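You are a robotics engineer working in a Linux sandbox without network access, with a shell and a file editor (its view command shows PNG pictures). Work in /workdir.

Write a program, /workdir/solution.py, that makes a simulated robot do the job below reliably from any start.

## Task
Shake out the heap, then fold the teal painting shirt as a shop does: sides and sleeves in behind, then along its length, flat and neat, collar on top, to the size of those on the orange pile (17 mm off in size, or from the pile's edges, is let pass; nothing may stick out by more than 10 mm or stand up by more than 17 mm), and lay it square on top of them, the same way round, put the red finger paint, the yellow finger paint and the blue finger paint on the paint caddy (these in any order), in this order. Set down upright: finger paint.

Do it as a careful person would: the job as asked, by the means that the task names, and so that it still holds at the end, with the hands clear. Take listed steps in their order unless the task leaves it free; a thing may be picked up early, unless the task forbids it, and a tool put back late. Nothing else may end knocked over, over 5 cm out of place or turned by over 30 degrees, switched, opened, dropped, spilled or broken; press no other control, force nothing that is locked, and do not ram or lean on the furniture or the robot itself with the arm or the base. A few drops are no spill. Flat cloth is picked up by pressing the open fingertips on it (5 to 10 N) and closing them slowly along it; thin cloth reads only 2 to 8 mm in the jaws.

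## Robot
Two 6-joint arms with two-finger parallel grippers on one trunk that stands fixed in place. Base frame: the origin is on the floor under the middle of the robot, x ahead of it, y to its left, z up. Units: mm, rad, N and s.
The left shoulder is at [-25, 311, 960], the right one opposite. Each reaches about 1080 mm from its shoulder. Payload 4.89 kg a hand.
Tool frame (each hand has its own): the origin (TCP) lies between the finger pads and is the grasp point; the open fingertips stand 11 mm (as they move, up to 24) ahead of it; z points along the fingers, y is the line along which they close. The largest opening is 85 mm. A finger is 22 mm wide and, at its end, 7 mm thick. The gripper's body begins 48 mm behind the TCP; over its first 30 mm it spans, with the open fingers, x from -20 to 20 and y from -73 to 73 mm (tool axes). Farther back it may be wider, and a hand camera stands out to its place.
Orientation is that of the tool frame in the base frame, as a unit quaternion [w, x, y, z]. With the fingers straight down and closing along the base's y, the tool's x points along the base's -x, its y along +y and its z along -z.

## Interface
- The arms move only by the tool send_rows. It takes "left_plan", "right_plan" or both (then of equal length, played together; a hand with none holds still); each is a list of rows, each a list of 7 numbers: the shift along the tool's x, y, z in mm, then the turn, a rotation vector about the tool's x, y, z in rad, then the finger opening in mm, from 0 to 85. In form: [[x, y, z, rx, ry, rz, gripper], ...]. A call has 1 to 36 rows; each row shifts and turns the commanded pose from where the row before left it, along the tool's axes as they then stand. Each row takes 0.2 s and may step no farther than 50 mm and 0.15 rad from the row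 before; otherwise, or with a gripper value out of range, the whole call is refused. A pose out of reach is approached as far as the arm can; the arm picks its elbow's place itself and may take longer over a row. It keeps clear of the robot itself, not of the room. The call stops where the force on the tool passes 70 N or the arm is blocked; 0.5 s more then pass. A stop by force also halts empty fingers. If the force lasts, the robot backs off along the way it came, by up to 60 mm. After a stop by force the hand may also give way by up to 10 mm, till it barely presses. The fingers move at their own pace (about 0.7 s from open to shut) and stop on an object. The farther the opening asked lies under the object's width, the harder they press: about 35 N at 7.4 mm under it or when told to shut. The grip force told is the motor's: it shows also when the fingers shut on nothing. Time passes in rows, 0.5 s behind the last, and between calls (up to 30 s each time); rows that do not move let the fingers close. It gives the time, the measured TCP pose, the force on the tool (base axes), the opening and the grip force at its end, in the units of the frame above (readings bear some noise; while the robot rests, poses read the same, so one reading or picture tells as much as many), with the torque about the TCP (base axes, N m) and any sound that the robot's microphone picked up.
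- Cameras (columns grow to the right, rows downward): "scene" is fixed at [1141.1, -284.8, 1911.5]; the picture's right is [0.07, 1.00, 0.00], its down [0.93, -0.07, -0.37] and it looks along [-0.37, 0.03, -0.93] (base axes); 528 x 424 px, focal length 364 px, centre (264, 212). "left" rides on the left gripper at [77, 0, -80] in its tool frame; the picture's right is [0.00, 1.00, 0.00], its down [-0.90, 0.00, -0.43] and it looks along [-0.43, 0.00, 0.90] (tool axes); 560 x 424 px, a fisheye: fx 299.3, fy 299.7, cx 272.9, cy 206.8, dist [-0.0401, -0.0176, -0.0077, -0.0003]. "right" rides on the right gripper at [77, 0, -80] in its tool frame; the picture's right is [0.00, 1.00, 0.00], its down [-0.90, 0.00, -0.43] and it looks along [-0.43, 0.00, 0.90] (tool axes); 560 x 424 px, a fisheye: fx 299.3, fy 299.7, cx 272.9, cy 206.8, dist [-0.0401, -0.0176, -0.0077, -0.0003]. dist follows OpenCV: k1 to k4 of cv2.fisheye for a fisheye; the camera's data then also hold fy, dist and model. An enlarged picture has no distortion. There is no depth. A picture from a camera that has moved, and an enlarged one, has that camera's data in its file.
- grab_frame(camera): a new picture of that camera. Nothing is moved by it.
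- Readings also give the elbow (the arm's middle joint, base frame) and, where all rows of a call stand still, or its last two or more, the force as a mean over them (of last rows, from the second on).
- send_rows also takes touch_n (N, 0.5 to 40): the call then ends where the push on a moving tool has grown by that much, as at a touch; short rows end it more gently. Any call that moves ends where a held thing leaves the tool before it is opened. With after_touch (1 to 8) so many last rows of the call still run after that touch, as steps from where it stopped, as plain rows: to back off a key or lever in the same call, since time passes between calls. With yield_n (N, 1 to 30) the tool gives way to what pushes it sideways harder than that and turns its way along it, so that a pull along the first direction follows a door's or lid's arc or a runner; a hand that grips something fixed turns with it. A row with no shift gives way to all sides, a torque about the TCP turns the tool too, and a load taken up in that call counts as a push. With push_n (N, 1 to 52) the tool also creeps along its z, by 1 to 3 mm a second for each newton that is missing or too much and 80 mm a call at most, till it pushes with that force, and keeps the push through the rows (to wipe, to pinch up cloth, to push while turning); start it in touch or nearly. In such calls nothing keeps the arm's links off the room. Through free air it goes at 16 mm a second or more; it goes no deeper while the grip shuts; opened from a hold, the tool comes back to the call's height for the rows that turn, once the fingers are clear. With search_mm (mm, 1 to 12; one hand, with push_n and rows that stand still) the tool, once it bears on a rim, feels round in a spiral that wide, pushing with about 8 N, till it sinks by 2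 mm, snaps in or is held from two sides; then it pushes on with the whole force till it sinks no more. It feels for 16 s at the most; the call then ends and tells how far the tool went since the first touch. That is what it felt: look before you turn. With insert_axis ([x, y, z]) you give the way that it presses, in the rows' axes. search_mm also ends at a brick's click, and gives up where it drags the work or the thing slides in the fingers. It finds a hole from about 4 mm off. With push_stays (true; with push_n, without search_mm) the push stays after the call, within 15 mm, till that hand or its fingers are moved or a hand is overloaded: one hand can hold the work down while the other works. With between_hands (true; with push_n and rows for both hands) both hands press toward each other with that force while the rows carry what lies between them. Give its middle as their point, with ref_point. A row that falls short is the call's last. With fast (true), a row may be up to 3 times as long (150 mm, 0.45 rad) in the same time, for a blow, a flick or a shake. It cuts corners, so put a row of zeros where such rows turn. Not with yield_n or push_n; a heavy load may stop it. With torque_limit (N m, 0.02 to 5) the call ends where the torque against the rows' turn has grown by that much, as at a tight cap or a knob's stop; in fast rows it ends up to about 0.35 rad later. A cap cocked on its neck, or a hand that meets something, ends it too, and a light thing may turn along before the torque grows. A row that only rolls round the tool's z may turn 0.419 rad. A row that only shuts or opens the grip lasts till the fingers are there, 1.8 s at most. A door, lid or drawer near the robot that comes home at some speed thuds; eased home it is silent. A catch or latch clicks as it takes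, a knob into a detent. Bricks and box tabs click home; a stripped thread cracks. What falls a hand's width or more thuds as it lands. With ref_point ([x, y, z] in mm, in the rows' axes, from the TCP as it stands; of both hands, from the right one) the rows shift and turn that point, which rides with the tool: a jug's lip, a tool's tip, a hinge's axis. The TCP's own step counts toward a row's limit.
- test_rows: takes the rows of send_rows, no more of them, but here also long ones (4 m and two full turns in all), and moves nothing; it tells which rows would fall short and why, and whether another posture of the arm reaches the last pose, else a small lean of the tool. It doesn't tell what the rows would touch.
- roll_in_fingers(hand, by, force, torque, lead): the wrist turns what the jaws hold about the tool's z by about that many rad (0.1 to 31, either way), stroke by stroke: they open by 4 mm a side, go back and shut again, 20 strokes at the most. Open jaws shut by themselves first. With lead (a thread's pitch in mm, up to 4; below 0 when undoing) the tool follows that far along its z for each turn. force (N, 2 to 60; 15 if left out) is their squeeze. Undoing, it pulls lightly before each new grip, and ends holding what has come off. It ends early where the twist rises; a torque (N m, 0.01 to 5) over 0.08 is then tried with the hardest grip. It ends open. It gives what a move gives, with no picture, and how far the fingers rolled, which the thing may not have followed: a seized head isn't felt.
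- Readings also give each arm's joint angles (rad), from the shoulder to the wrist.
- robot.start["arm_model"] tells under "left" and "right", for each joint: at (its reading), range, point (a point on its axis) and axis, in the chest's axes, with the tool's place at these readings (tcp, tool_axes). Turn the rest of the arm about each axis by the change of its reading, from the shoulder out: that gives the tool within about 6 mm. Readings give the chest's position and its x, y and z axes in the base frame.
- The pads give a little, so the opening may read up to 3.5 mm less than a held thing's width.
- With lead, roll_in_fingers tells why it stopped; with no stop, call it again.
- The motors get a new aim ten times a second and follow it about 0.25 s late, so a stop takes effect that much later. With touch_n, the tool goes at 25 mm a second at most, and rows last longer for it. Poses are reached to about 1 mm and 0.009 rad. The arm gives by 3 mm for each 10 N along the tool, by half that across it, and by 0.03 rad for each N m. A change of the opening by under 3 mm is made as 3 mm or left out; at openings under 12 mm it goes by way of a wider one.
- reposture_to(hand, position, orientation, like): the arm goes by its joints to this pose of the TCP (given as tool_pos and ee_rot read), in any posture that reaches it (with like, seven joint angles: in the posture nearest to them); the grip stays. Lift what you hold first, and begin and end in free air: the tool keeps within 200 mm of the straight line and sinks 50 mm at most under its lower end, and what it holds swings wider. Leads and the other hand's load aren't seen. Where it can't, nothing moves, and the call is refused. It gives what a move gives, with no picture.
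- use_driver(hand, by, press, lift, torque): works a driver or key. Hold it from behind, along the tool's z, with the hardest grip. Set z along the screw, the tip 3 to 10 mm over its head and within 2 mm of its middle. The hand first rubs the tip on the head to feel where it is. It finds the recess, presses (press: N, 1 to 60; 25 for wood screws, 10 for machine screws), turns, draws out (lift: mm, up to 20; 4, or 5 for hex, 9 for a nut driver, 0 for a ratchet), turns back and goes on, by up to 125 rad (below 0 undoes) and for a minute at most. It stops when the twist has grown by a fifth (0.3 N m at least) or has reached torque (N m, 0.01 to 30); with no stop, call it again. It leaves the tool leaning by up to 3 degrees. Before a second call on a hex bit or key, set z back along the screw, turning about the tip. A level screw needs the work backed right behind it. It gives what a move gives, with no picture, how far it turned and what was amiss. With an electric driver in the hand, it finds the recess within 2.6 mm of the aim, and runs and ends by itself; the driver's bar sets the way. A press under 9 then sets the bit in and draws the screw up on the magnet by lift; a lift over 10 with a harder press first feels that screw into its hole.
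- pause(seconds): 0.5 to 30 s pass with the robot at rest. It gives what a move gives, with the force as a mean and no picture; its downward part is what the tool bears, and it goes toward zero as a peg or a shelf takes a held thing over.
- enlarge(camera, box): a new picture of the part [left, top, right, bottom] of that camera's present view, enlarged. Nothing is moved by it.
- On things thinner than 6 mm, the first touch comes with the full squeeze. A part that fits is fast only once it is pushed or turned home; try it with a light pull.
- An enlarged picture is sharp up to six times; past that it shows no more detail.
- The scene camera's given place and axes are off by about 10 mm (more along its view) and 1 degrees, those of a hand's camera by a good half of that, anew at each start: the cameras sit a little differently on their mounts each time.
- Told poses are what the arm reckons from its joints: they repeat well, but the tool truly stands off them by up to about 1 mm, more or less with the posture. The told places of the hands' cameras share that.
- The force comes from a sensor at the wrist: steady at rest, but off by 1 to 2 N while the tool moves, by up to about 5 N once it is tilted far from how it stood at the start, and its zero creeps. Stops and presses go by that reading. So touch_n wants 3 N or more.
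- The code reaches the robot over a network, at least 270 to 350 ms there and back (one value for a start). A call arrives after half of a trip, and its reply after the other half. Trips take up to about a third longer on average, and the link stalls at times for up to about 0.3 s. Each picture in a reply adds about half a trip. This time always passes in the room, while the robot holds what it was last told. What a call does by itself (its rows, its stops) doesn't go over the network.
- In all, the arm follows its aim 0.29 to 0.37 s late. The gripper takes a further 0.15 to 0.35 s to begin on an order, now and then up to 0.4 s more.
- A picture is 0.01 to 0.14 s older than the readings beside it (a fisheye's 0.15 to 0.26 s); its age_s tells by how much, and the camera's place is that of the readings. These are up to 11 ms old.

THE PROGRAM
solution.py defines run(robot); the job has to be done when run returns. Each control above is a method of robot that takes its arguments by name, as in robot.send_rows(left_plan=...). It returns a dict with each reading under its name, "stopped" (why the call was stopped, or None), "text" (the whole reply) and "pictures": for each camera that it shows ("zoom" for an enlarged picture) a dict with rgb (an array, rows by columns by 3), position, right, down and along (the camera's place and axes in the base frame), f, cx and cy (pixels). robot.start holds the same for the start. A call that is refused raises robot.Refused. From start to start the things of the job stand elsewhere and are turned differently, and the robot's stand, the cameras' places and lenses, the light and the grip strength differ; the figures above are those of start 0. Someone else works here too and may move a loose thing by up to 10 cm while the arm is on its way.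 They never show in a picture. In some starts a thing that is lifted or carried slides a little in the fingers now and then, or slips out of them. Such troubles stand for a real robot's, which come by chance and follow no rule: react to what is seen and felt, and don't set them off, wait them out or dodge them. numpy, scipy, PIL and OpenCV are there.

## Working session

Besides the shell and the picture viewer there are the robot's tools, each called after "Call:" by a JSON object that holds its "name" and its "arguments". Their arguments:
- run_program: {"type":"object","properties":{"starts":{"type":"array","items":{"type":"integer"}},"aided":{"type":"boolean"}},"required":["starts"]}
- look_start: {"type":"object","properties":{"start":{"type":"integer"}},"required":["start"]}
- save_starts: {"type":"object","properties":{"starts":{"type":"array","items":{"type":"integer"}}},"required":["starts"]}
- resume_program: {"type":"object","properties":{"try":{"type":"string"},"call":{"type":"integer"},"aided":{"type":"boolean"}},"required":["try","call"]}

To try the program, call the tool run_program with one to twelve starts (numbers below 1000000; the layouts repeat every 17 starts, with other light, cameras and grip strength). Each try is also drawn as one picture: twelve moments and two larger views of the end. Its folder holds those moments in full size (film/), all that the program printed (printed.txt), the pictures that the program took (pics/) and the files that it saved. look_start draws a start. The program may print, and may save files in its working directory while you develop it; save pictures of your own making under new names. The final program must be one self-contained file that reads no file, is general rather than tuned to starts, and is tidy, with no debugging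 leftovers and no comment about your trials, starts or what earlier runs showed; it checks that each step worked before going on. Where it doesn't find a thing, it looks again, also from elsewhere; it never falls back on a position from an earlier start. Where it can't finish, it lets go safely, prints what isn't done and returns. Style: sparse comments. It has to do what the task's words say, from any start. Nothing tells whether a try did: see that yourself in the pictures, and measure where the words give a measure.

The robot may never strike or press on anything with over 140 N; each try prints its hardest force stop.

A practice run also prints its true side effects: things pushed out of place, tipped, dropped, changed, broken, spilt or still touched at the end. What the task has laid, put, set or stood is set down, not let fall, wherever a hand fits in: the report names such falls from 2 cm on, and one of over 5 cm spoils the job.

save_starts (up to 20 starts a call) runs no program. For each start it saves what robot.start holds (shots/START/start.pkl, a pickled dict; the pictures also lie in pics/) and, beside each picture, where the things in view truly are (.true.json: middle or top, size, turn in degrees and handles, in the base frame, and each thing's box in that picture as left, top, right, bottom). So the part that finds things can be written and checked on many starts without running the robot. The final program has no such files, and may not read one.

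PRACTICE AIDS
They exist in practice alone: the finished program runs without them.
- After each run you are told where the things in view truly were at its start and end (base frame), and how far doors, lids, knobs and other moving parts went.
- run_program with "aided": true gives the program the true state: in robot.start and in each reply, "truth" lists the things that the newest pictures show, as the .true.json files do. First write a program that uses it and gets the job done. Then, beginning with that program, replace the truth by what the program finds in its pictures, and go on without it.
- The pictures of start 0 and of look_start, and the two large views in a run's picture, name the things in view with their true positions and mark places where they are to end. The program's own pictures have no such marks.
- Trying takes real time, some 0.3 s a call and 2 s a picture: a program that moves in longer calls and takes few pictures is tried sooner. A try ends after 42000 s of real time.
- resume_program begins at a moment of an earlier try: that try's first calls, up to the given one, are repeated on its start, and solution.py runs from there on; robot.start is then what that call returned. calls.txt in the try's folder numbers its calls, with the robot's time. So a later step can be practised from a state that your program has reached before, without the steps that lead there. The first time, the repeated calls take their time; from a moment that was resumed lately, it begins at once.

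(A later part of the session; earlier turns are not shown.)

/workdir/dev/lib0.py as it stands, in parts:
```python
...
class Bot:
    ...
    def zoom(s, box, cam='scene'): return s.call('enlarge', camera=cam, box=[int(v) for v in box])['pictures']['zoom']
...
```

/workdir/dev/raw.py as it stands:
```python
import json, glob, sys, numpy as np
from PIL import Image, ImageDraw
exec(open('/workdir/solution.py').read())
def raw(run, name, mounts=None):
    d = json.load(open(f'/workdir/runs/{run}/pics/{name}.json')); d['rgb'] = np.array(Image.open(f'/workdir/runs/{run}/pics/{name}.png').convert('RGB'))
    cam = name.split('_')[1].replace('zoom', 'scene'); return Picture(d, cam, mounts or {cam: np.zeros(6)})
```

```bash
cd /workdir && ls; cat dev/fin.py; ls -d */*064* 2>/dev/null | head -20
```

```text
dev
old
pics
runs
shots
solution.py
src
start0
"""fin.py run [which]: the last (or an earlier) look at the packet in unaided tries."""
exec(open('/workdir/dev/raw.py').read()); import os
tiles = []
for d in sorted(glob.glob(f'/workdir/runs/{int(sys.argv[1]):03d}_*')):
    r = os.path.basename(d); names = sorted(os.path.basename(f)[:-4] for f in glob.glob(d + '/pics/*zoom.png')); o = find_orange(raw(r, '000_scene'))
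    if o is None: continue
    c = at(o.mean(0), 798); g = Map(c, [160, 140], 798); seen = []
    for n in names:
        rgb = raw(r, n).sample(g.points)
        if is_teal(rgb).mean() > 0.15 and (rgb.max(-1) > 0).mean() > .97: seen.append((n, rgb))
    if not seen: continue
    n, rgb = seen[int(sys.argv[2]) if len(sys.argv) > 2 else -1]; im = Image.fromarray(rgb[::-1, ::-1].copy()); ImageDraw.Draw(im).text((3, 3), r[9:] + ' ' + n[:3], fill='yellow'); tiles.append(np.array(im))
while len(tiles) % 6: tiles.append(0 * tiles[0])
Image.fromarray(np.concatenate([np.concatenate(tiles[i:i + 6], 1) for i in range(0, len(tiles), 6)])).save('/workdir/pics/fin.png')
old/final_064.py
old/src_064
runs/064_start602
runs/064_start603
runs/064_start604
runs/064_start605
runs/064_start606
runs/064_start607
runs/064_start608
runs/064_start609
runs/064_start610
runs/064_start611
runs/064_start612
runs/064_start613
```

```bash
cd /workdir && ls runs/064_start604; head -c 900 runs/064_start604/calls.txt; echo; tail -n 45 runs/064_start604/calls.txt | cut -c1-200; for d in runs/064_start*; do echo "== $d calls=$(wc -l < $d/calls.txt)"; cat $d/printed.txt | cut -c1-220; done
```

```text
calls.txt
film
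film.png
pics
printed.txt
solution.py
1 0.2 s grab_frame
2 0.7 s enlarge
3 1.2 s enlarge
4 5.1 s send_rows
5 5.4 s grab_frame
6 5.9 s grab_frame
7 9.6 s send_rows
8 9.9 s grab_frame
9 10.4 s grab_frame
10 14.3 s send_rows
11 14.6 s grab_frame
12 15.0 s grab_frame
13 20.0 s send_rows
14 20.3 s enlarge
15 20.8 s grab_frame
16 21.4 s enlarge
17 25.0 s send_rows
18 25.3 s grab_frame
19 28.0 s send_rows
20 30.3 s send_rows
21 36.2 s send_rows
22 43.2 s send_rows
23 44.7 s send_rows
24 45.1 s grab_frame
25 47.3 s send_rows
26 47.6 s grab_frame
27 49.9 s send_rows
28 50.2 s grab_frame
29 52.5 s send_rows
30 52.8 s grab_frame
31 55.2 s send_rows
32 58.5 s send_rows
33 64.5 s send_rows
34 67.4 s send_rows
35 73.2 s send_rows
36 73.5 s grab_frame
37 80.6 s send_rows
38 81.0 s enlarge
39 84.0 s send_rows
40 86.3 s send_rows
41 87.7 s send_rows
42 93.6 s send_rows
43 98.4 s send_rows
44 108.0 s send_rows
45 111.6 s send_rows
46 111.9 s 
85 231.2 s send_rows
86 231.6 s grab_frame
87 234.7 s send_rows
88 237.5 s send_rows
89 239.6 s send_rows
90 241.1 s send_rows
91 243.7 s send_rows
92 244.0 s grab_frame
93 244.5 s enlarge
94 247.0 s send_rows
95 250.1 s send_rows
96 251.8 s send_rows
97 253.8 s send_rows
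98 256.7 s send_rows
99 257.0 s enlarge
100 263.4 s send_rows
101 263.7 s grab_frame
102 266.8 s send_rows
103 269.6 s send_rows
104 271.9 s send_rows
105 273.4 s send_rows
106 276.0 s send_rows
107 276.3 s grab_frame
108 276.8 s enlarge
109 279.3 s send_rows
110 282.4 s send_rows
111 283.9 s send_rows
112 285.8 s send_rows
113 288.6 s send_rows
114 288.9 s enlarge
115 294.9 s send_rows
116 295.2 s grab_frame
117 298.1 s send_rows
118 300.9 s send_rows
119 303.2 s send_rows
120 304.8 s send_rows
121 307.8 s send_rows
122 308.1 s grab_frame
123 308.6 s enlarge
124 311.1 s send_rows
125 314.2 s send_rows
126 315.9 s send_rows
127 317.8 s send_rows
128 320.5 s send_rows
129 320.8 s enlarge
== runs/064_start602 calls=115
The folded shirt measures 226 x 190 mm and lies within 12 mm of the pile's edges.
All steps are done.
== runs/064_start603 calls=142
The folded shirt measures 232 x 182 mm and lies within 9 mm of the pile's edges.
Stopped: not on the caddy: blue. Not done: put the paints on the caddy.
== runs/064_start604 calls=129
The folded shirt measures 237 x 196 mm and lies within 7 mm of the pile's edges.
All steps are done.
== runs/064_start605 calls=115
The folded shirt measures 233 x 197 mm and lies within 5 mm of the pile's edges.
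All steps are done.
== runs/064_start606 calls=121
The folded shirt measures 227 x 207 mm and lies within 13 mm of the pile's edges.
That is not as neat as was asked.
All steps are done.
== runs/064_start607 calls=115
The folded shirt measures 226 x 186 mm and lies within 8 mm of the pile's edges.
All steps are done.
== runs/064_start608 calls=115
The folded shirt measures 224 x 201 mm and lies within 7 mm of the pile's edges.
All steps are done.
== runs/064_start609 calls=116
The folded shirt measures 231 x 174 mm and lies within 8 mm of the pile's edges.
All steps are done.
== runs/064_start610 calls=114
The folded shirt measures 227 x 185 mm and lies within 8 mm of the pile's edges.
All steps are done.
== runs/064_start611 calls=115
The folded shirt measures 225 x 191 mm and lies within 6 mm of the pile's edges.
All steps are done.
== runs/064_start612 calls=114
The folded shirt measures 233 x 187 mm and lies within 6 mm of the pile's edges.
All steps are done.
== runs/064_start613 calls=114
The folded shirt measures 232 x 192 mm and lies within 7 mm of the pile's edges.
All steps are done.
```

```bash
cd /workdir && for s in 602 604 605 606 607 608 609 610 611 612 613 603; do printf "$s "; awk '{c=substr($4,1,1); printf "%s", c}' runs/064_start$s/calls.txt; echo; done; sed -n 46,84p runs/064_start604/calls.txt | tr '\n' ';'; echo; ls runs/064_start604/pics | grep -v json | tr '\n' ' '
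```

```text
602 geesggsggsggsegesgssssssgsgsgsgsssssgsesssssssessssssssseesssssssesesesgsssssgesssssesgsssssgesssssesgsssssgessssse
604 geesggsggsggsegesgsssssgsgsgsgsssssgsesssssssessssssssssssssseesssssssesesesgssssssesgsssssgesssssesgsssssgesssssesgsssssgessssse
605 geesggsggsggsegesgssssssgsgsgsgsssssgsesssssssessssssssseesssssssesesesgsssssgesssssesgsssssgesssssesgsssssgessssse
606 geesggsggsggsegesgsssssgsgsgsgsssssgsesssssssesssssssssssssseesssssssesssesesgsssssgesssssesgsssssgesssssesgsssssgessssse
607 geesggsggsggsegesgssssssgsgsgsgsssssgsesssssssessssssssseesssssssesesesgsssssgesssssesgsssssgesssssesgsssssgessssse
608 geesggsggsggsegesgssssssgsgsgsgsssssgsesssssssessssssssseesssssssesesesgsssssgesssssesgsssssgesssssesgsssssgessssse
609 geesggsggsggsegesgsssssgsgsgsgsssssgsesssssssessssssssseesssssssesssesesgsssssgesssssesgsssssgesssssesgsssssgessssse
610 geesggsggsggsegesgsssssgsgsgsgsssssgsesssssssessssssssseesssssssesesesgsssssgesssssesgsssssgesssssesgsssssgessssse
611 geesggsggsggsegesgssssssgsgsgsgsssssgsesssssssessssssssseesssssssesesesgsssssgesssssesgsssssgesssssesgsssssgessssse
612 geesggsggsggsegesgsssssgsgsgsgsssssgsesssssssessssssssseesssssssesesesgsssssgesssssesgsssssgesssssesgsssssgessssse
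613 geesggsggsggsegesgsssssgsgsgsgsssssgsesssssssessssssssseesssssssesesesgsssssgesssssesgsssssgesssssesgsssssgessssse
603 geesggsggsggsegesgssssssgsgsgsgsssssgsesssssssessssssssssssssseesssssssssssesesesgsssssesgsssssgesssssesgsssssgesssssesgsssssssesgsssssssesgsg
46 111.9 s enlarge;47 117.3 s send_rows;48 119.7 s send_rows;49 121.1 s send_rows;50 123.8 s send_rows;51 126.6 s send_rows;52 129.2 s send_rows;53 130.5 s send_rows;54 132.2 s send_rows;55 134.9 s send_rows;56 136.2 s send_rows;57 138.0 s send_rows;58 144.1 s send_rows;59 146.5 s send_rows;60 154.7 s send_rows;61 163.6 s send_rows;62 163.9 s enlarge;63 164.4 s enlarge;64 169.0 s send_rows;65 171.4 s send_rows;66 172.7 s send_rows;67 175.6 s send_rows;68 178.5 s send_rows;69 185.5 s send_rows;70 190.2 s send_rows;71 190.6 s enlarge;72 199.2 s send_rows;73 199.6 s enlarge;74 200.9 s send_rows;75 201.2 s enlarge;76 209.2 s send_rows;77 209.5 s grab_frame;78 212.6 s send_rows;79 215.3 s send_rows;80 216.9 s send_rows;81 218.6 s send_rows;82 220.4 s send_rows;83 224.3 s send_rows;84 224.6 s enlarge;
000_left.png 000_right.png 000_scene.png 001_scene.png 002_zoom.png 003_zoom.png 005_left.png 007_right.png 009_left.png 010_right.png 013_left.png 014_right.png 017_zoom.png 018_scene.png 019_zoom.png 021_left.png 030_right.png 032_right.png 035_right.png 037_right.png 046_scene.png 049_zoom.png 060_zoom.png 083_zoom.png 084_zoom.png 094_zoom.png 097_zoom.png 099_zoom.png 101_right.png 110_zoom.png 112_right.png 119_right.png 120_zoom.png 127_zoom.png 130_right.png 136_right.png 137_zoom.png 144_zoom.png 147_right.png 153_right.png 154_zoom.png 161_zoom.png 
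```

View /workdir/runs/064_start604/film.png

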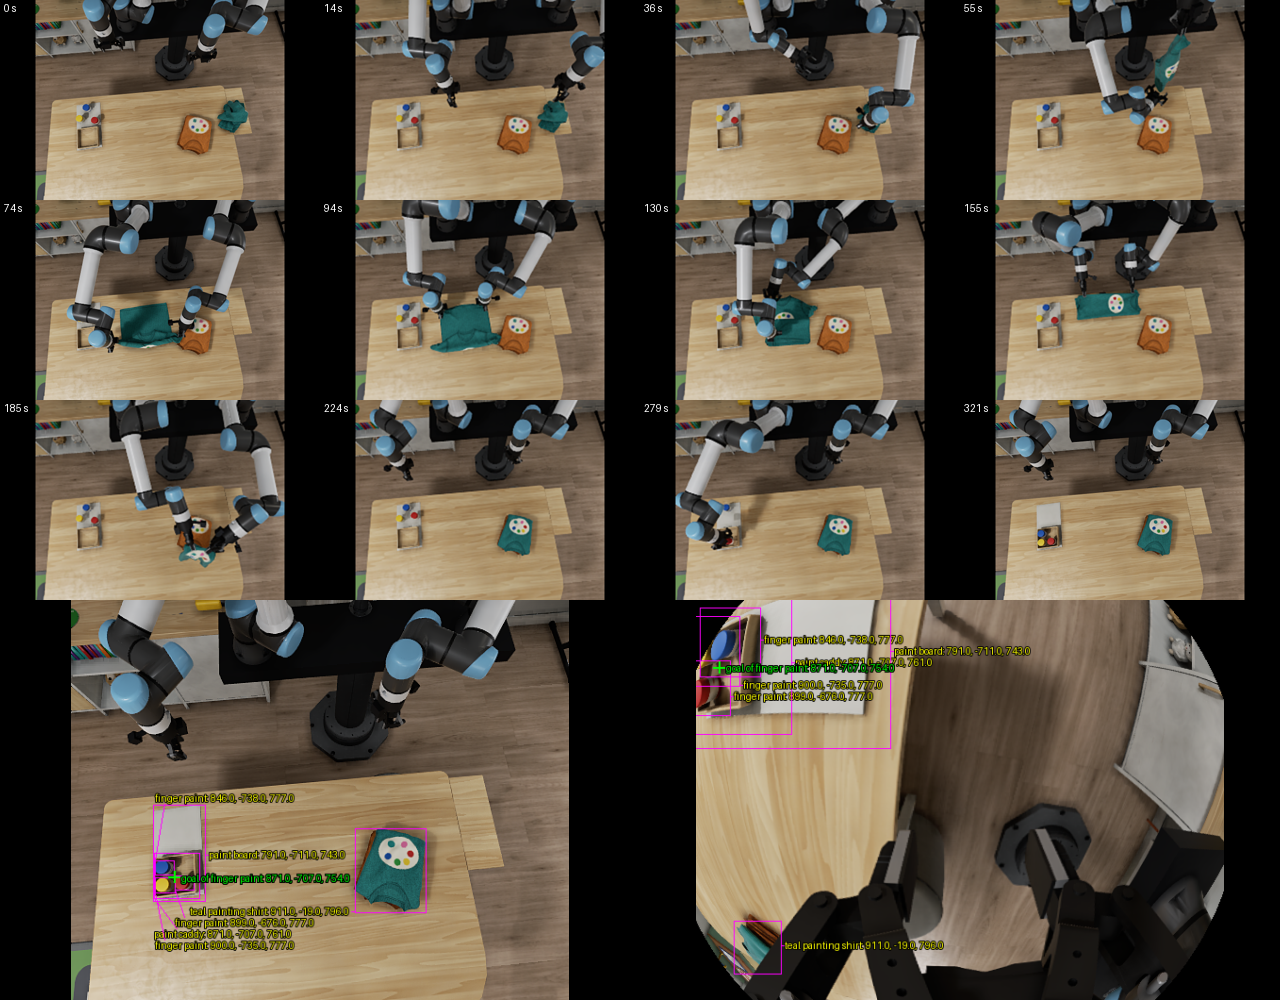

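```bash
cd /workdir && python3 - <<'P'
from PIL import Image, ImageDraw
names = ['099_zoom', '101_right', '110_zoom', '112_right']
ims = []
for n in names:
    im = Image.open(f'runs/064_start604/pics/{n}.png').convert('RGB')
    im = im.resize((int(im.width * 400 / im.height), 400))
    ImageDraw.Draw(im).text((4, 4), n, fill='yellow')
    ims.append(im)
out = Image.new('RGB', (2 * max(i.width for i in ims), 800))
for k, im in enumerate(ims):
    out.paste(im, (k % 2 * out.width // 2, k // 2 * 400))
out.save('pics/pick604.png')
P
```

```text
(no output)
```

View /workdir/pics/pick604.png

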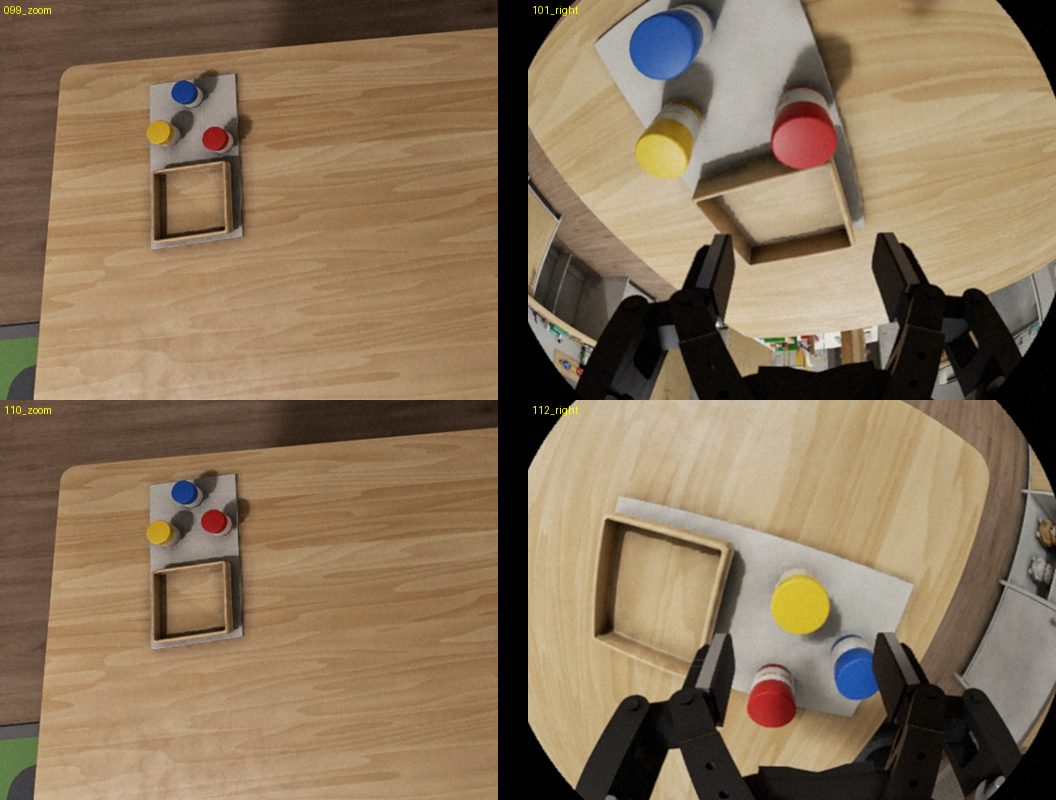

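```bash
cd /workdir && md5sum solution.py runs/064_start604/solution.py
```

```text
5bd8ed535d5d49850dc4b583ab273546  solution.py
5bd8ed535d5d49850dc4b583ab273546  runs/064_start604/solution.py
```

Call:
{"name": "run_program", "arguments": {"starts": [614,615,616,617,618,619,620,621,622,623,624,625]}}

```text
start 614: the program ran to its end; ended at 295 s after 113 calls; force stops 0; side effects: none; picture: runs/068_start614/film.png
truly, at the start (base frame, mm): teal painting shirt middle [747.0, 443.0, 772.0], its own corners (two of the hem, then the upper outer ends) [[660.0, 436.0, 742.0], [739.0, 448.0, 741.0], [785.0, 340.0, 741.0], [697.0, 522.0, 741.0]], the middle of its top edge [833.0, 407.0, 742.0], 21% lying open; finger paint middle [770.0, -502.0, 772.0], turned -99.0 degrees; paint caddy middle [947.0, -587.0, 761.0], turned -26.0 degrees; finger paint middle [768.0, -584.0, 772.0], turned 72.0 degrees; finger paint middle [692.0, -531.0, 772.0], turned -99.0 degrees; paint board middle [803.0, -550.0, 743.0], turned -99.0 degrees; folded painting shirt middle [907.0, 173.0, 771.0], turned -84.0 degrees
truly, at the end (base frame, mm): teal painting shirt middle [903.0, 176.0, 798.0], its own corners (two of the hem, then the upper outer ends) [[990.0, 213.0, 809.0], [981.0, 129.0, 802.0], [948.0, 218.0, 807.0], [957.0, 138.0, 812.0]], the middle of its top edge [1007.0, 194.0, 789.0], 26% lying open; finger paint middle [968.0, -622.0, 775.0], turned -98.0 degrees; paint caddy middle [949.0, -588.0, 761.0], turned -26.0 degrees; finger paint middle [989.0, -574.0, 774.0], turned 74.0 degrees; finger paint middle [916.0, -598.0, 779.0], turned -101.0 degrees; paint board middle [803.0, -550.0, 743.0], turned -99.0 degrees
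The folded shirt measures 221 x 184 mm and lies within 10 mm of the pile's edges.
All steps are done.

start 615: the program ran to its end; ended at 318 s after 118 calls; force stops 0; side effects: none; picture: runs/068_start615/film.png
truly, at the start (base frame, mm): teal painting shirt middle [861.0, 192.0, 772.0], its own corners (two of the hem, then the upper outer ends) [[777.0, 173.0, 742.0], [853.0, 195.0, 741.0], [914.0, 95.0, 741.0], [801.0, 263.0, 741.0]], the middle of its top edge [952.0, 168.0, 742.0], 20% lying open; finger paint middle [779.0, -731.0, 772.0], turned -67.0 degrees; paint caddy middle [933.0, -715.0, 761.0], turned 94.0 degrees; finger paint middle [807.0, -811.0, 772.0], turned -67.0 degrees; finger paint middle [726.0, -816.0, 772.0], turned 31.0 degrees
truly, at the end (base frame, mm): teal painting shirt middle [897.0, -94.0, 796.0], its own corners (two of the hem, then the upper outer ends) [[963.0, -71.0, 801.0], [977.0, -138.0, 789.0], [970.0, -59.0, 803.0], [954.0, -148.0, 801.0]], the middle of its top edge [1001.0, -105.0, 783.0], 27% lying open; finger paint middle [971.0, -741.0, 777.0], turned -67.0 degrees; paint caddy middle [933.0, -715.0, 761.0], turned 94.0 degrees; finger paint middle [911.0, -747.0, 777.0], turned -64.0 degrees; finger paint middle [960.0, -683.0, 777.0], turned 50.0 degrees; paint board middle [833.0, -754.0, 743.0], turned -67.0 degrees; folded painting shirt middle [901.0, -96.0, 771.0], turned -97.0 degrees; folded painting shirt middle [910.0, -111.0, 750.0], turned -100.0 degrees
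The folded shirt measures 229 x 196 mm and lies within 5 mm of the pile's edges.
All steps are done.

start 616: the program ran to its end; ended at 296 s after 114 calls; force stops 0; side effects: none; picture: runs/068_start616/film.png
truly, at the start (base frame, mm): teal painting shirt middle [735.0, 435.0, 772.0], its own corners (two of the hem, then the upper outer ends) [[650.0, 420.0, 742.0], [727.0, 438.0, 741.0], [783.0, 335.0, 741.0], [678.0, 509.0, 741.0]], the middle of its top edge [824.0, 406.0, 742.0], 21% lying open; finger paint middle [741.0, -501.0, 772.0], turned -84.0 degrees; paint caddy middle [944.0, -533.0, 760.0], turned 70.0 degrees; finger paint middle [744.0, -585.0, 772.0], turned -84.0 degrees; finger paint middle [673.0, -548.0, 772.0], turned -84.0 degrees; paint board middle [785.0, -539.0, 743.0], turned -84.0 degrees; folded painting shirt middle [924.0, 181.0, 771.0], turned -81.0 degrees; folded painting shirt middle [938.0, 180.0, 750.0], turned -84.0 degrees
truly, at the end (base frame, mm): teal painting shirt middle [919.0, 181.0, 799.0], its own corners (two of the hem, then the upper outer ends) [[990.0, 243.0, 803.0], [1008.0, 170.0, 794.0], [960.0, 226.0, 811.0], [976.0, 147.0, 811.0]], the middle of its top edge [1012.0, 186.0, 785.0], 24% lying open; finger paint middle [961.0, -571.0, 776.0], turned -86.0 degrees; paint caddy middle [944.0, -533.0, 760.0], turned 70.0 degrees; finger paint middle [981.0, -515.0, 774.0], turned -79.0 degrees; finger paint middle [932.0, -494.0, 777.0], turned -68.0 degrees; paint board middle [785.0, -539.0, 743.0], turned -84.0 degrees
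The folded shirt measures 220 x 189 mm and lies within 8 mm of the pile's edges.
All steps are done.

start 617: the program ran to its end; ended at 298 s after 117 calls; force stops 0; side effects: none; picture: runs/068_start617/film.png
truly, at the start (base frame, mm): teal painting shirt middle [789.0, 138.0, 772.0], its own corners (two of the hem, then the upper outer ends) [[702.0, 131.0, 742.0], [781.0, 143.0, 741.0], [828.0, 35.0, 741.0], [738.0, 217.0, 741.0]], the middle of its top edge [876.0, 103.0, 742.0], 21% lying open; finger paint middle [776.0, -796.0, 772.0], turned -80.0 degrees; paint caddy middle [929.0, -868.0, 761.0], turned -69.0 degrees; finger paint middle [773.0, -866.0, 772.0], turned -163.0 degrees; finger paint middle [595.0, -793.0, 759.0], turned 88.0 degrees; folded painting shirt middle [837.0, -130.0, 771.0], turned -61.0 degrees; folded painting shirt middle [849.0, -136.0, 750.0], turned -64.0 degrees
truly, at the end (base frame, mm): teal painting shirt middle [831.0, -129.0, 797.0], its own corners (two of the hem, then the upper outer ends) [[885.0, -76.0, 803.0], [928.0, -127.0, 788.0], [883.0, -105.0, 792.0], [899.0, -134.0, 804.0]], the middle of its top edge [924.0, -67.0, 788.0], 28% lying open; finger paint middle [947.0, -829.0, 777.0], turned -75.0 degrees; paint caddy middle [929.0, -868.0, 761.0], turned -69.0 degrees; finger paint middle [918.0, -905.0, 777.0], turned -156.0 degrees; finger paint middle [975.0, -886.0, 777.0], turned -80.0 degrees; paint board middle [796.0, -838.0, 743.0], turned -97.0 degrees; folded painting shirt middle [835.0, -131.0, 771.0], turned -62.0 degrees; folded painting shirt middle [848.0, -136.0, 750.0], turned -64.0 degrees
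The folded shirt measures 225 x 190 mm and lies within 8 mm of the pile's edges.
All steps are done.

start 618: the program ran to its end; ended at 287 s after 115 calls; force stops 0; side effects: none; picture: runs/068_start618/film.png
truly, at the start (base frame, mm): teal painting shirt middle [748.0, 143.0, 772.0], its own corners (two of the hem, then the upper outer ends) [[663.0, 130.0, 742.0], [740.0, 147.0, 741.0], [793.0, 42.0, 741.0], [694.0, 218.0, 741.0]], the middle of its top edge [837.0, 112.0, 742.0], 20% lying open; finger paint middle [736.0, -816.0, 772.0], turned -80.0 degrees; paint caddy middle [917.0, -851.0, 761.0], turned 50.0 degrees; finger paint middle [746.0, -899.0, 772.0], turned -80.0 degrees; finger paint middle [643.0, -857.0, 772.0], turned -31.0 degrees
truly, at the end (base frame, mm): teal painting shirt middle [886.0, -108.0, 796.0], its own corners (two of the hem, then the upper outer ends) [[950.0, -69.0, 802.0], [963.0, -112.0, 788.0], [930.0, -54.0, 800.0], [943.0, -139.0, 808.0]], the middle of its top edge [994.0, -97.0, 783.0], 27% lying open; finger paint middle [920.0, -891.0, 777.0], turned -116.0 degrees; paint caddy middle [917.0, -851.0, 761.0], turned 50.0 degrees; finger paint middle [958.0, -846.0, 777.0], turned -67.0 degrees; finger paint middle [916.0, -810.0, 777.0], turned -18.0 degrees; paint board middle [783.0, -850.0, 743.0], turned -80.0 degrees; folded painting shirt middle [892.0, -110.0, 771.0], turned -80.0 degrees
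The folded shirt measures 230 x 195 mm and lies within 6 mm of the pile's edges.
All steps are done.

start 619: the program ran to its end; ended at 296 s after 115 calls; force stops 0; side effects: none; picture: runs/068_start619/film.png
truly, at the start (base frame, mm): teal painting shirt middle [791.0, 491.0, 772.0], its own corners (two of the hem, then the upper outer ends) [[707.0, 469.0, 742.0], [783.0, 494.0, 741.0], [847.0, 396.0, 741.0], [728.0, 560.0, 741.0]], the middle of its top edge [883.0, 470.0, 742.0], 20% lying open; finger paint middle [820.0, -420.0, 772.0], turned 118.0 degrees; paint caddy middle [992.0, -460.0, 761.0], turned -66.0 degrees; finger paint middle [828.0, -525.0, 772.0], turned 102.0 degrees; finger paint middle [718.0, -490.0, 772.0], turned 100.0 degrees; folded painting shirt middle [901.0, 204.0, 771.0], turned -76.0 degrees; folded painting shirt middle [915.0, 205.0, 750.0], turned -79.0 degrees
truly, at the end (base frame, mm): teal painting shirt middle [894.0, 204.0, 797.0], its own corners (two of the hem, then the upper outer ends) [[960.0, 257.0, 804.0], [970.0, 202.0, 794.0], [940.0, 262.0, 803.0], [967.0, 185.0, 808.0]], the middle of its top edge [992.0, 241.0, 785.0], 26% lying open; finger paint middle [1029.0, -478.0, 777.0], turned 115.0 degrees; paint caddy middle [992.0, -460.0, 761.0], turned -66.0 degrees; finger paint middle [1007.0, -423.0, 777.0], turned 117.0 degrees; finger paint middle [976.0, -497.0, 777.0], turned 101.0 degrees; paint board middle [861.0, -464.0, 743.0], turned -75.0 degrees; folded painting shirt middle [901.0, 204.0, 771.0], turned -76.0 degrees; folded painting shirt middle [915.0, 205.0, 750.0], turned -79.0 degrees
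The folded shirt measures 231 x 188 mm and lies within 7 mm of the pile's edges.
All steps are done.

start 620: the program ran to its end; ended at 312 s after 124 calls; force stops 0; side effects: none; picture: runs/068_start620/film.png
truly, at the start (base frame, mm): teal painting shirt middle [802.0, 238.0, 772.0], its own corners (two of the hem, then the upper outer ends) [[716.0, 232.0, 742.0], [794.0, 243.0, 741.0], [839.0, 135.0, 741.0], [753.0, 318.0, 741.0]], the middle of its top edge [888.0, 201.0, 742.0], 21% lying open; finger paint middle [736.0, -733.0, 772.0], turned -7.0 degrees; paint caddy middle [873.0, -754.0, 761.0], turned -126.0 degrees; finger paint middle [725.0, -792.0, 772.0], turned -92.0 degrees; finger paint middle [649.0, -728.0, 772.0], turned 156.0 degrees
truly, at the end (base frame, mm): teal painting shirt middle [867.0, -9.0, 796.0], its own corners (two of the hem, then the upper outer ends) [[944.0, 28.0, 803.0], [949.0, -39.0, 794.0], [930.0, 18.0, 801.0], [901.0, -58.0, 798.0]], the middle of its top edge [973.0, -23.0, 783.0], 27% lying open; finger paint middle [881.0, -796.0, 777.0], turned -3.0 degrees; paint caddy middle [873.0, -754.0, 761.0], turned -126.0 degrees; finger paint middle [914.0, -748.0, 777.0], turned -179.0 degrees; finger paint middle [870.0, -715.0, 777.0], turned 166.0 degrees; paint board middle [771.0, -752.0, 743.0], turned -92.0 degrees; folded painting shirt middle [872.0, -14.0, 771.0], turned -101.0 degrees; folded painting shirt middle [880.0, -27.0, 750.0], turned -104.0 degrees
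The folded shirt measures 236 x 195 mm and lies within 6 mm of the pile's edges.
All steps are done.

start 621: the program ran to its end; ended at 317 s after 124 calls; force stops 0; side effects: none; picture: runs/068_start621/film.png
truly, at the start (base frame, mm): teal painting shirt middle [815.0, 247.0, 772.0], its own corners (two of the hem, then the upper outer ends) [[731.0, 228.0, 742.0], [807.0, 250.0, 741.0], [868.0, 149.0, 741.0], [755.0, 318.0, 741.0]], the middle of its top edge [906.0, 222.0, 742.0], 20% lying open; finger paint middle [768.0, -658.0, 772.0], turned -9.0 degrees; paint caddy middle [871.0, -707.0, 761.0], turned -87.0 degrees; finger paint middle [748.0, -755.0, 772.0], turned -87.0 degrees; finger paint middle [679.0, -714.0, 772.0], turned -87.0 degrees; folded painting shirt middle [915.0, -22.0, 771.0], turned -111.0 degrees; folded painting shirt middle [921.0, -30.0, 750.0], turned -113.0 degrees
truly, at the end (base frame, mm): teal painting shirt middle [910.0, -16.0, 798.0], its own corners (two of the hem, then the upper outer ends) [[978.0, 7.0, 806.0], [980.0, -77.0, 796.0], [982.0, 3.0, 810.0], [932.0, -58.0, 807.0]], the middle of its top edge [1014.0, -32.0, 784.0], 26% lying open; finger paint middle [901.0, -734.0, 777.0], turned -64.0 degrees; paint caddy middle [871.0, -707.0, 761.0], turned -87.0 degrees; finger paint middle [897.0, -679.0, 777.0], turned -86.0 degrees; finger paint middle [846.0, -740.0, 777.0], turned -86.0 degrees; paint board middle [791.0, -711.0, 743.0], turned -87.0 degrees
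The folded shirt measures 231 x 190 mm and lies within 8 mm of the pile's edges.
All steps are done.

start 622: the program ran to its end; ended at 287 s after 114 calls; force stops 0; side effects: none; picture: runs/068_start622/film.png
truly, at the start (base frame, mm): teal painting shirt middle [850.0, 389.0, 772.0], its own corners (two of the hem, then the upper outer ends) [[765.0, 371.0, 742.0], [841.0, 392.0, 741.0], [901.0, 291.0, 741.0], [790.0, 461.0, 741.0]], the middle of its top edge [940.0, 363.0, 742.0], 21% lying open; finger paint middle [819.0, -537.0, 772.0], turned -110.0 degrees; paint caddy middle [911.0, -600.0, 761.0], turned -121.0 degrees; finger paint middle [786.0, -614.0, 772.0], turned -110.0 degrees; finger paint middle [699.0, -552.0, 772.0], turned 154.0 degrees; folded painting shirt middle [899.0, 123.0, 771.0], turned -99.0 degrees; folded painting shirt middle [907.0, 108.0, 750.0], turned -102.0 degrees
truly, at the end (base frame, mm): teal painting shirt middle [897.0, 131.0, 799.0], its own corners (two of the hem, then the upper outer ends) [[948.0, 140.0, 799.0], [963.0, 73.0, 793.0], [955.0, 159.0, 795.0], [957.0, 88.0, 806.0]], the middle of its top edge [1007.0, 122.0, 783.0], 27% lying open; finger paint middle [950.0, -590.0, 777.0], turned -107.0 degrees; paint caddy middle [911.0, -600.0, 761.0], turned -121.0 degrees; finger paint middle [922.0, -639.0, 777.0], turned -143.0 degrees; finger paint middle [904.0, -562.0, 777.0], turned 164.0 degrees; paint board middle [843.0, -590.0, 743.0], turned -110.0 degrees; folded painting shirt middle [899.0, 122.0, 771.0], turned -100.0 degrees; folded painting shirt middle [907.0, 108.0, 750.0], turned -102.0 degrees
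The folded shirt measures 230 x 196 mm and lies within 15 mm of the pile's edges.
All steps are done.

start 623: the program ran to its end; ended at 297 s after 114 calls; force stops 0; side effects: none; picture: runs/068_start623/film.png
truly, at the start (base frame, mm): teal painting shirt middle [817.0, 239.0, 772.0], its own corners (two of the hem, then the upper outer ends) [[734.0, 215.0, 742.0], [808.0, 242.0, 741.0], [875.0, 145.0, 741.0], [752.0, 306.0, 741.0]], the middle of its top edge [909.0, 220.0, 742.0], 20% lying open; finger paint middle [752.0, -688.0, 772.0], turned -82.0 degrees; paint caddy middle [954.0, -719.0, 761.0], turned -12.0 degrees; finger paint middle [780.0, -766.0, 772.0], turned 47.0 degrees; finger paint middle [606.0, -757.0, 760.0], turned -91.0 degrees; folded painting shirt middle [837.0, -50.0, 771.0], turned -105.0 degrees; folded painting shirt middle [844.0, -62.0, 750.0], turned -107.0 degrees
truly, at the end (base frame, mm): teal painting shirt middle [834.0, -50.0, 796.0], its own corners (two of the hem, then the upper outer ends) [[915.0, -6.0, 799.0], [894.0, -131.0, 796.0], [909.0, -36.0, 800.0], [880.0, -106.0, 808.0]], the middle of its top edge [946.0, -55.0, 783.0], 28% lying open; finger paint middle [923.0, -743.0, 779.0], turned -72.0 degrees; paint caddy middle [954.0, -719.0, 761.0], turned -12.0 degrees; finger paint middle [988.0, -701.0, 774.0], turned 57.0 degrees; finger paint middle [978.0, -761.0, 775.0], turned -19.0 degrees; paint board middle [798.0, -724.0, 743.0], turned -82.0 degrees; folded painting shirt middle [837.0, -50.0, 771.0], turned -104.0 degrees; folded painting shirt middle [844.0, -62.0, 750.0], turned -107.0 degrees
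The folded shirt measures 233 x 202 mm and lies within 9 mm of the pile's edges.
All steps are done.

start 624: the program ran to its end; ended at 326 s after 131 calls; force stops 0; side effects: none; picture: runs/068_start624/film.png
truly, at the start (base frame, mm): teal painting shirt middle [799.0, 245.0, 772.0], its own corners (two of the hem, then the upper outer ends) [[714.0, 229.0, 742.0], [791.0, 249.0, 741.0], [847.0, 146.0, 741.0], [742.0, 318.0, 741.0]], the middle of its top edge [889.0, 217.0, 742.0], 21% lying open; finger paint middle [727.0, -703.0, 772.0], turned -71.0 degrees; paint caddy middle [907.0, -658.0, 761.0], turned -124.0 degrees; finger paint middle [742.0, -774.0, 772.0], turned 54.0 degrees; finger paint middle [672.0, -764.0, 772.0], turned -71.0 degrees; folded painting shirt middle [866.0, -46.0, 771.0], turned -85.0 degrees; folded painting shirt middle [880.0, -50.0, 750.0], turned -88.0 degrees
truly, at the end (base frame, mm): teal painting shirt middle [856.0, -45.0, 797.0], its own corners (two of the hem, then the upper outer ends) [[921.0, 23.0, 797.0], [923.0, -44.0, 799.0], [923.0, 4.0, 796.0], [909.0, -97.0, 803.0]], the middle of its top edge [965.0, -37.0, 783.0], 26% lying open; finger paint middle [951.0, -651.0, 774.0], turned -70.0 degrees; paint caddy middle [908.0, -658.0, 761.0], turned -124.0 degrees; finger paint middle [916.0, -699.0, 778.0], turned 24.0 degrees; finger paint middle [906.0, -619.0, 777.0], turned -54.0 degrees; paint board middle [778.0, -729.0, 743.0], turned -71.0 degrees; folded painting shirt middle [861.0, -44.0, 771.0], turned -86.0 degrees; folded painting shirt middle [876.0, -49.0, 750.0], turned -89.0 degrees
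The folded shirt measures 229 x 190 mm and lies within 5 mm of the pile's edges.
All steps are done.

start 625: the program ran to its end; ended at 333 s after 124 calls; force stops 0; side effects: none; picture: runs/068_start625/film.png
truly, at the start (base frame, mm): teal painting shirt middle [854.0, 490.0, 772.0], its own corners (two of the hem, then the upper outer ends) [[768.0, 479.0, 742.0], [846.0, 494.0, 741.0], [897.0, 388.0, 741.0], [801.0, 566.0, 741.0]], the middle of its top edge [942.0, 457.0, 742.0], 20% lying open; finger paint middle [808.0, -417.0, 772.0], turned -67.0 degrees; paint caddy middle [1007.0, -501.0, 759.0], turned 119.0 degrees; finger paint middle [836.0, -497.0, 772.0], turned -67.0 degrees; finger paint middle [758.0, -482.0, 772.0], turned -67.0 degrees; folded painting shirt middle [883.0, 233.0, 771.0], turned -85.0 degrees
truly, at the end (base frame, mm): teal painting shirt middle [879.0, 238.0, 797.0], its own corners (two of the hem, then the upper outer ends) [[927.0, 261.0, 796.0], [953.0, 193.0, 799.0], [925.0, 287.0, 805.0], [946.0, 209.0, 806.0]], the middle of its top edge [987.0, 254.0, 783.0], 27% lying open; finger paint middle [1014.0, -457.0, 777.0], turned -90.0 degrees; paint caddy middle [1008.0, -501.0, 759.0], turned 119.0 degrees; finger paint middle [1047.0, -514.0, 773.0], turned -83.0 degrees; finger paint middle [998.0, -542.0, 773.0], turned -68.0 degrees; paint board middle [861.0, -441.0, 743.0], turned -67.0 degrees; folded painting shirt middle [883.0, 233.0, 771.0], turned -85.0 degrees; folded painting shirt middle [897.0, 229.0, 750.0], turned -87.0 degrees
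The folded shirt measures 230 x 192 mm and lies within 11 mm of the pile's edges.
All steps are done.
```

```bash
cd /workdir && python3 dev/fin.py 068; for d in runs/068_start*; do printf "${d: -3} "; awk '{c=substr($4,1,1); printf "%s", c}' $d/calls.txt; echo; done; python3 - <<'P'
import glob
from PIL import Image, ImageDraw
out = Image.new('RGB', (4 * 420, 3 * 340))
for k, d in enumerate(sorted(glob.glob('runs/068_start*'))):
    im = Image.open(sorted(glob.glob(d + '/pics/*zoom.png'))[-1]).convert('RGB').resize((420, 340), Image.LANCZOS)
    ImageDraw.Draw(im).text((4, 4), d[-3:], fill='yellow')
    out.paste(im, (k % 4 * 420, k // 4 * 340))
out.save('pics/caddies068.png')
P
md5sum solution.py
```

```text
614 geesggsggsggsegesgsssssgsgsgsgsssssgsesssssssesssssssseesssssssesesesgsssssgesssssesgsssssgesssssesgsssssgessssse
615 geesggsggsggsegesgssssssgsgsgsgsssssgsesssssssessssssssseesssssssesesesgsssssgesssssesgsssssgesssssesgsssssgesgessssse
616 geesggsggsggsegesgsssssgsgsgsgsssssgsesssssssessssssssseesssssssesesesgsssssgesssssesgsssssgesssssesgsssssgessssse
617 geesggsggsggsegesgssssssgsgsgsgsssssgsesssssssessssssssseesssssssesesesgsgsssssgesssssesgsssssgesssssesgsssssgessssse
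618 geesggsggsggsegesgssssssgsgsgsgsssssgsesssssssessssssssseesssssssesesesgsssssgesssssesgsssssgesssssesgsssssgessssse
619 geesggsggsggsegesgssssssgsgsgsgsssssgsesssssssessssssssseesssssssesesesgsssssgesssssesgsssssgesssssesgsssssgessssse
620 geesggsggsggsegesgssssssgsgsgsgsssssgsesssssssessssssssssssssseesssssssesesesgsssssgesssssesgsssssgesgesssssesgsssssgessssse
621 geesggsggsggsegesgssssssgsgsgsgsssssgsessssssssssessssssssssssssseesssssssesesesgsssssgesssssesgsssssgesssssesgsssssgessssse
622 geesggsggsggsegesgssssssgsgsgsgsssssgsessssssessssssssseesssssssesesesgsssssgesssssesgsssssgesssssesgsssssgessssse
623 geesggsggsggsegesgsssssgsgsgsgsssssgsesssssssessssssssseesssssssesesesgsssssgesssssesgsssssgesssssesgsssssgessssse
624 geesggsggsggsegesgssssssgsgsgsgsssssgsesssssssessssssssssssssseesssssssesesesgsssssgesssssesgsssssgesssesgsssssssssesgsssssgessssse
625 geesggsggsggsegesgssssssgsgsgsgsssssgsesssssssessssssssseesssssssesesesgssssssesgsssssgesssssesgsssssgesssssesgsssssgessssse
5bd8ed535d5d49850dc4b583ab273546  solution.py
```

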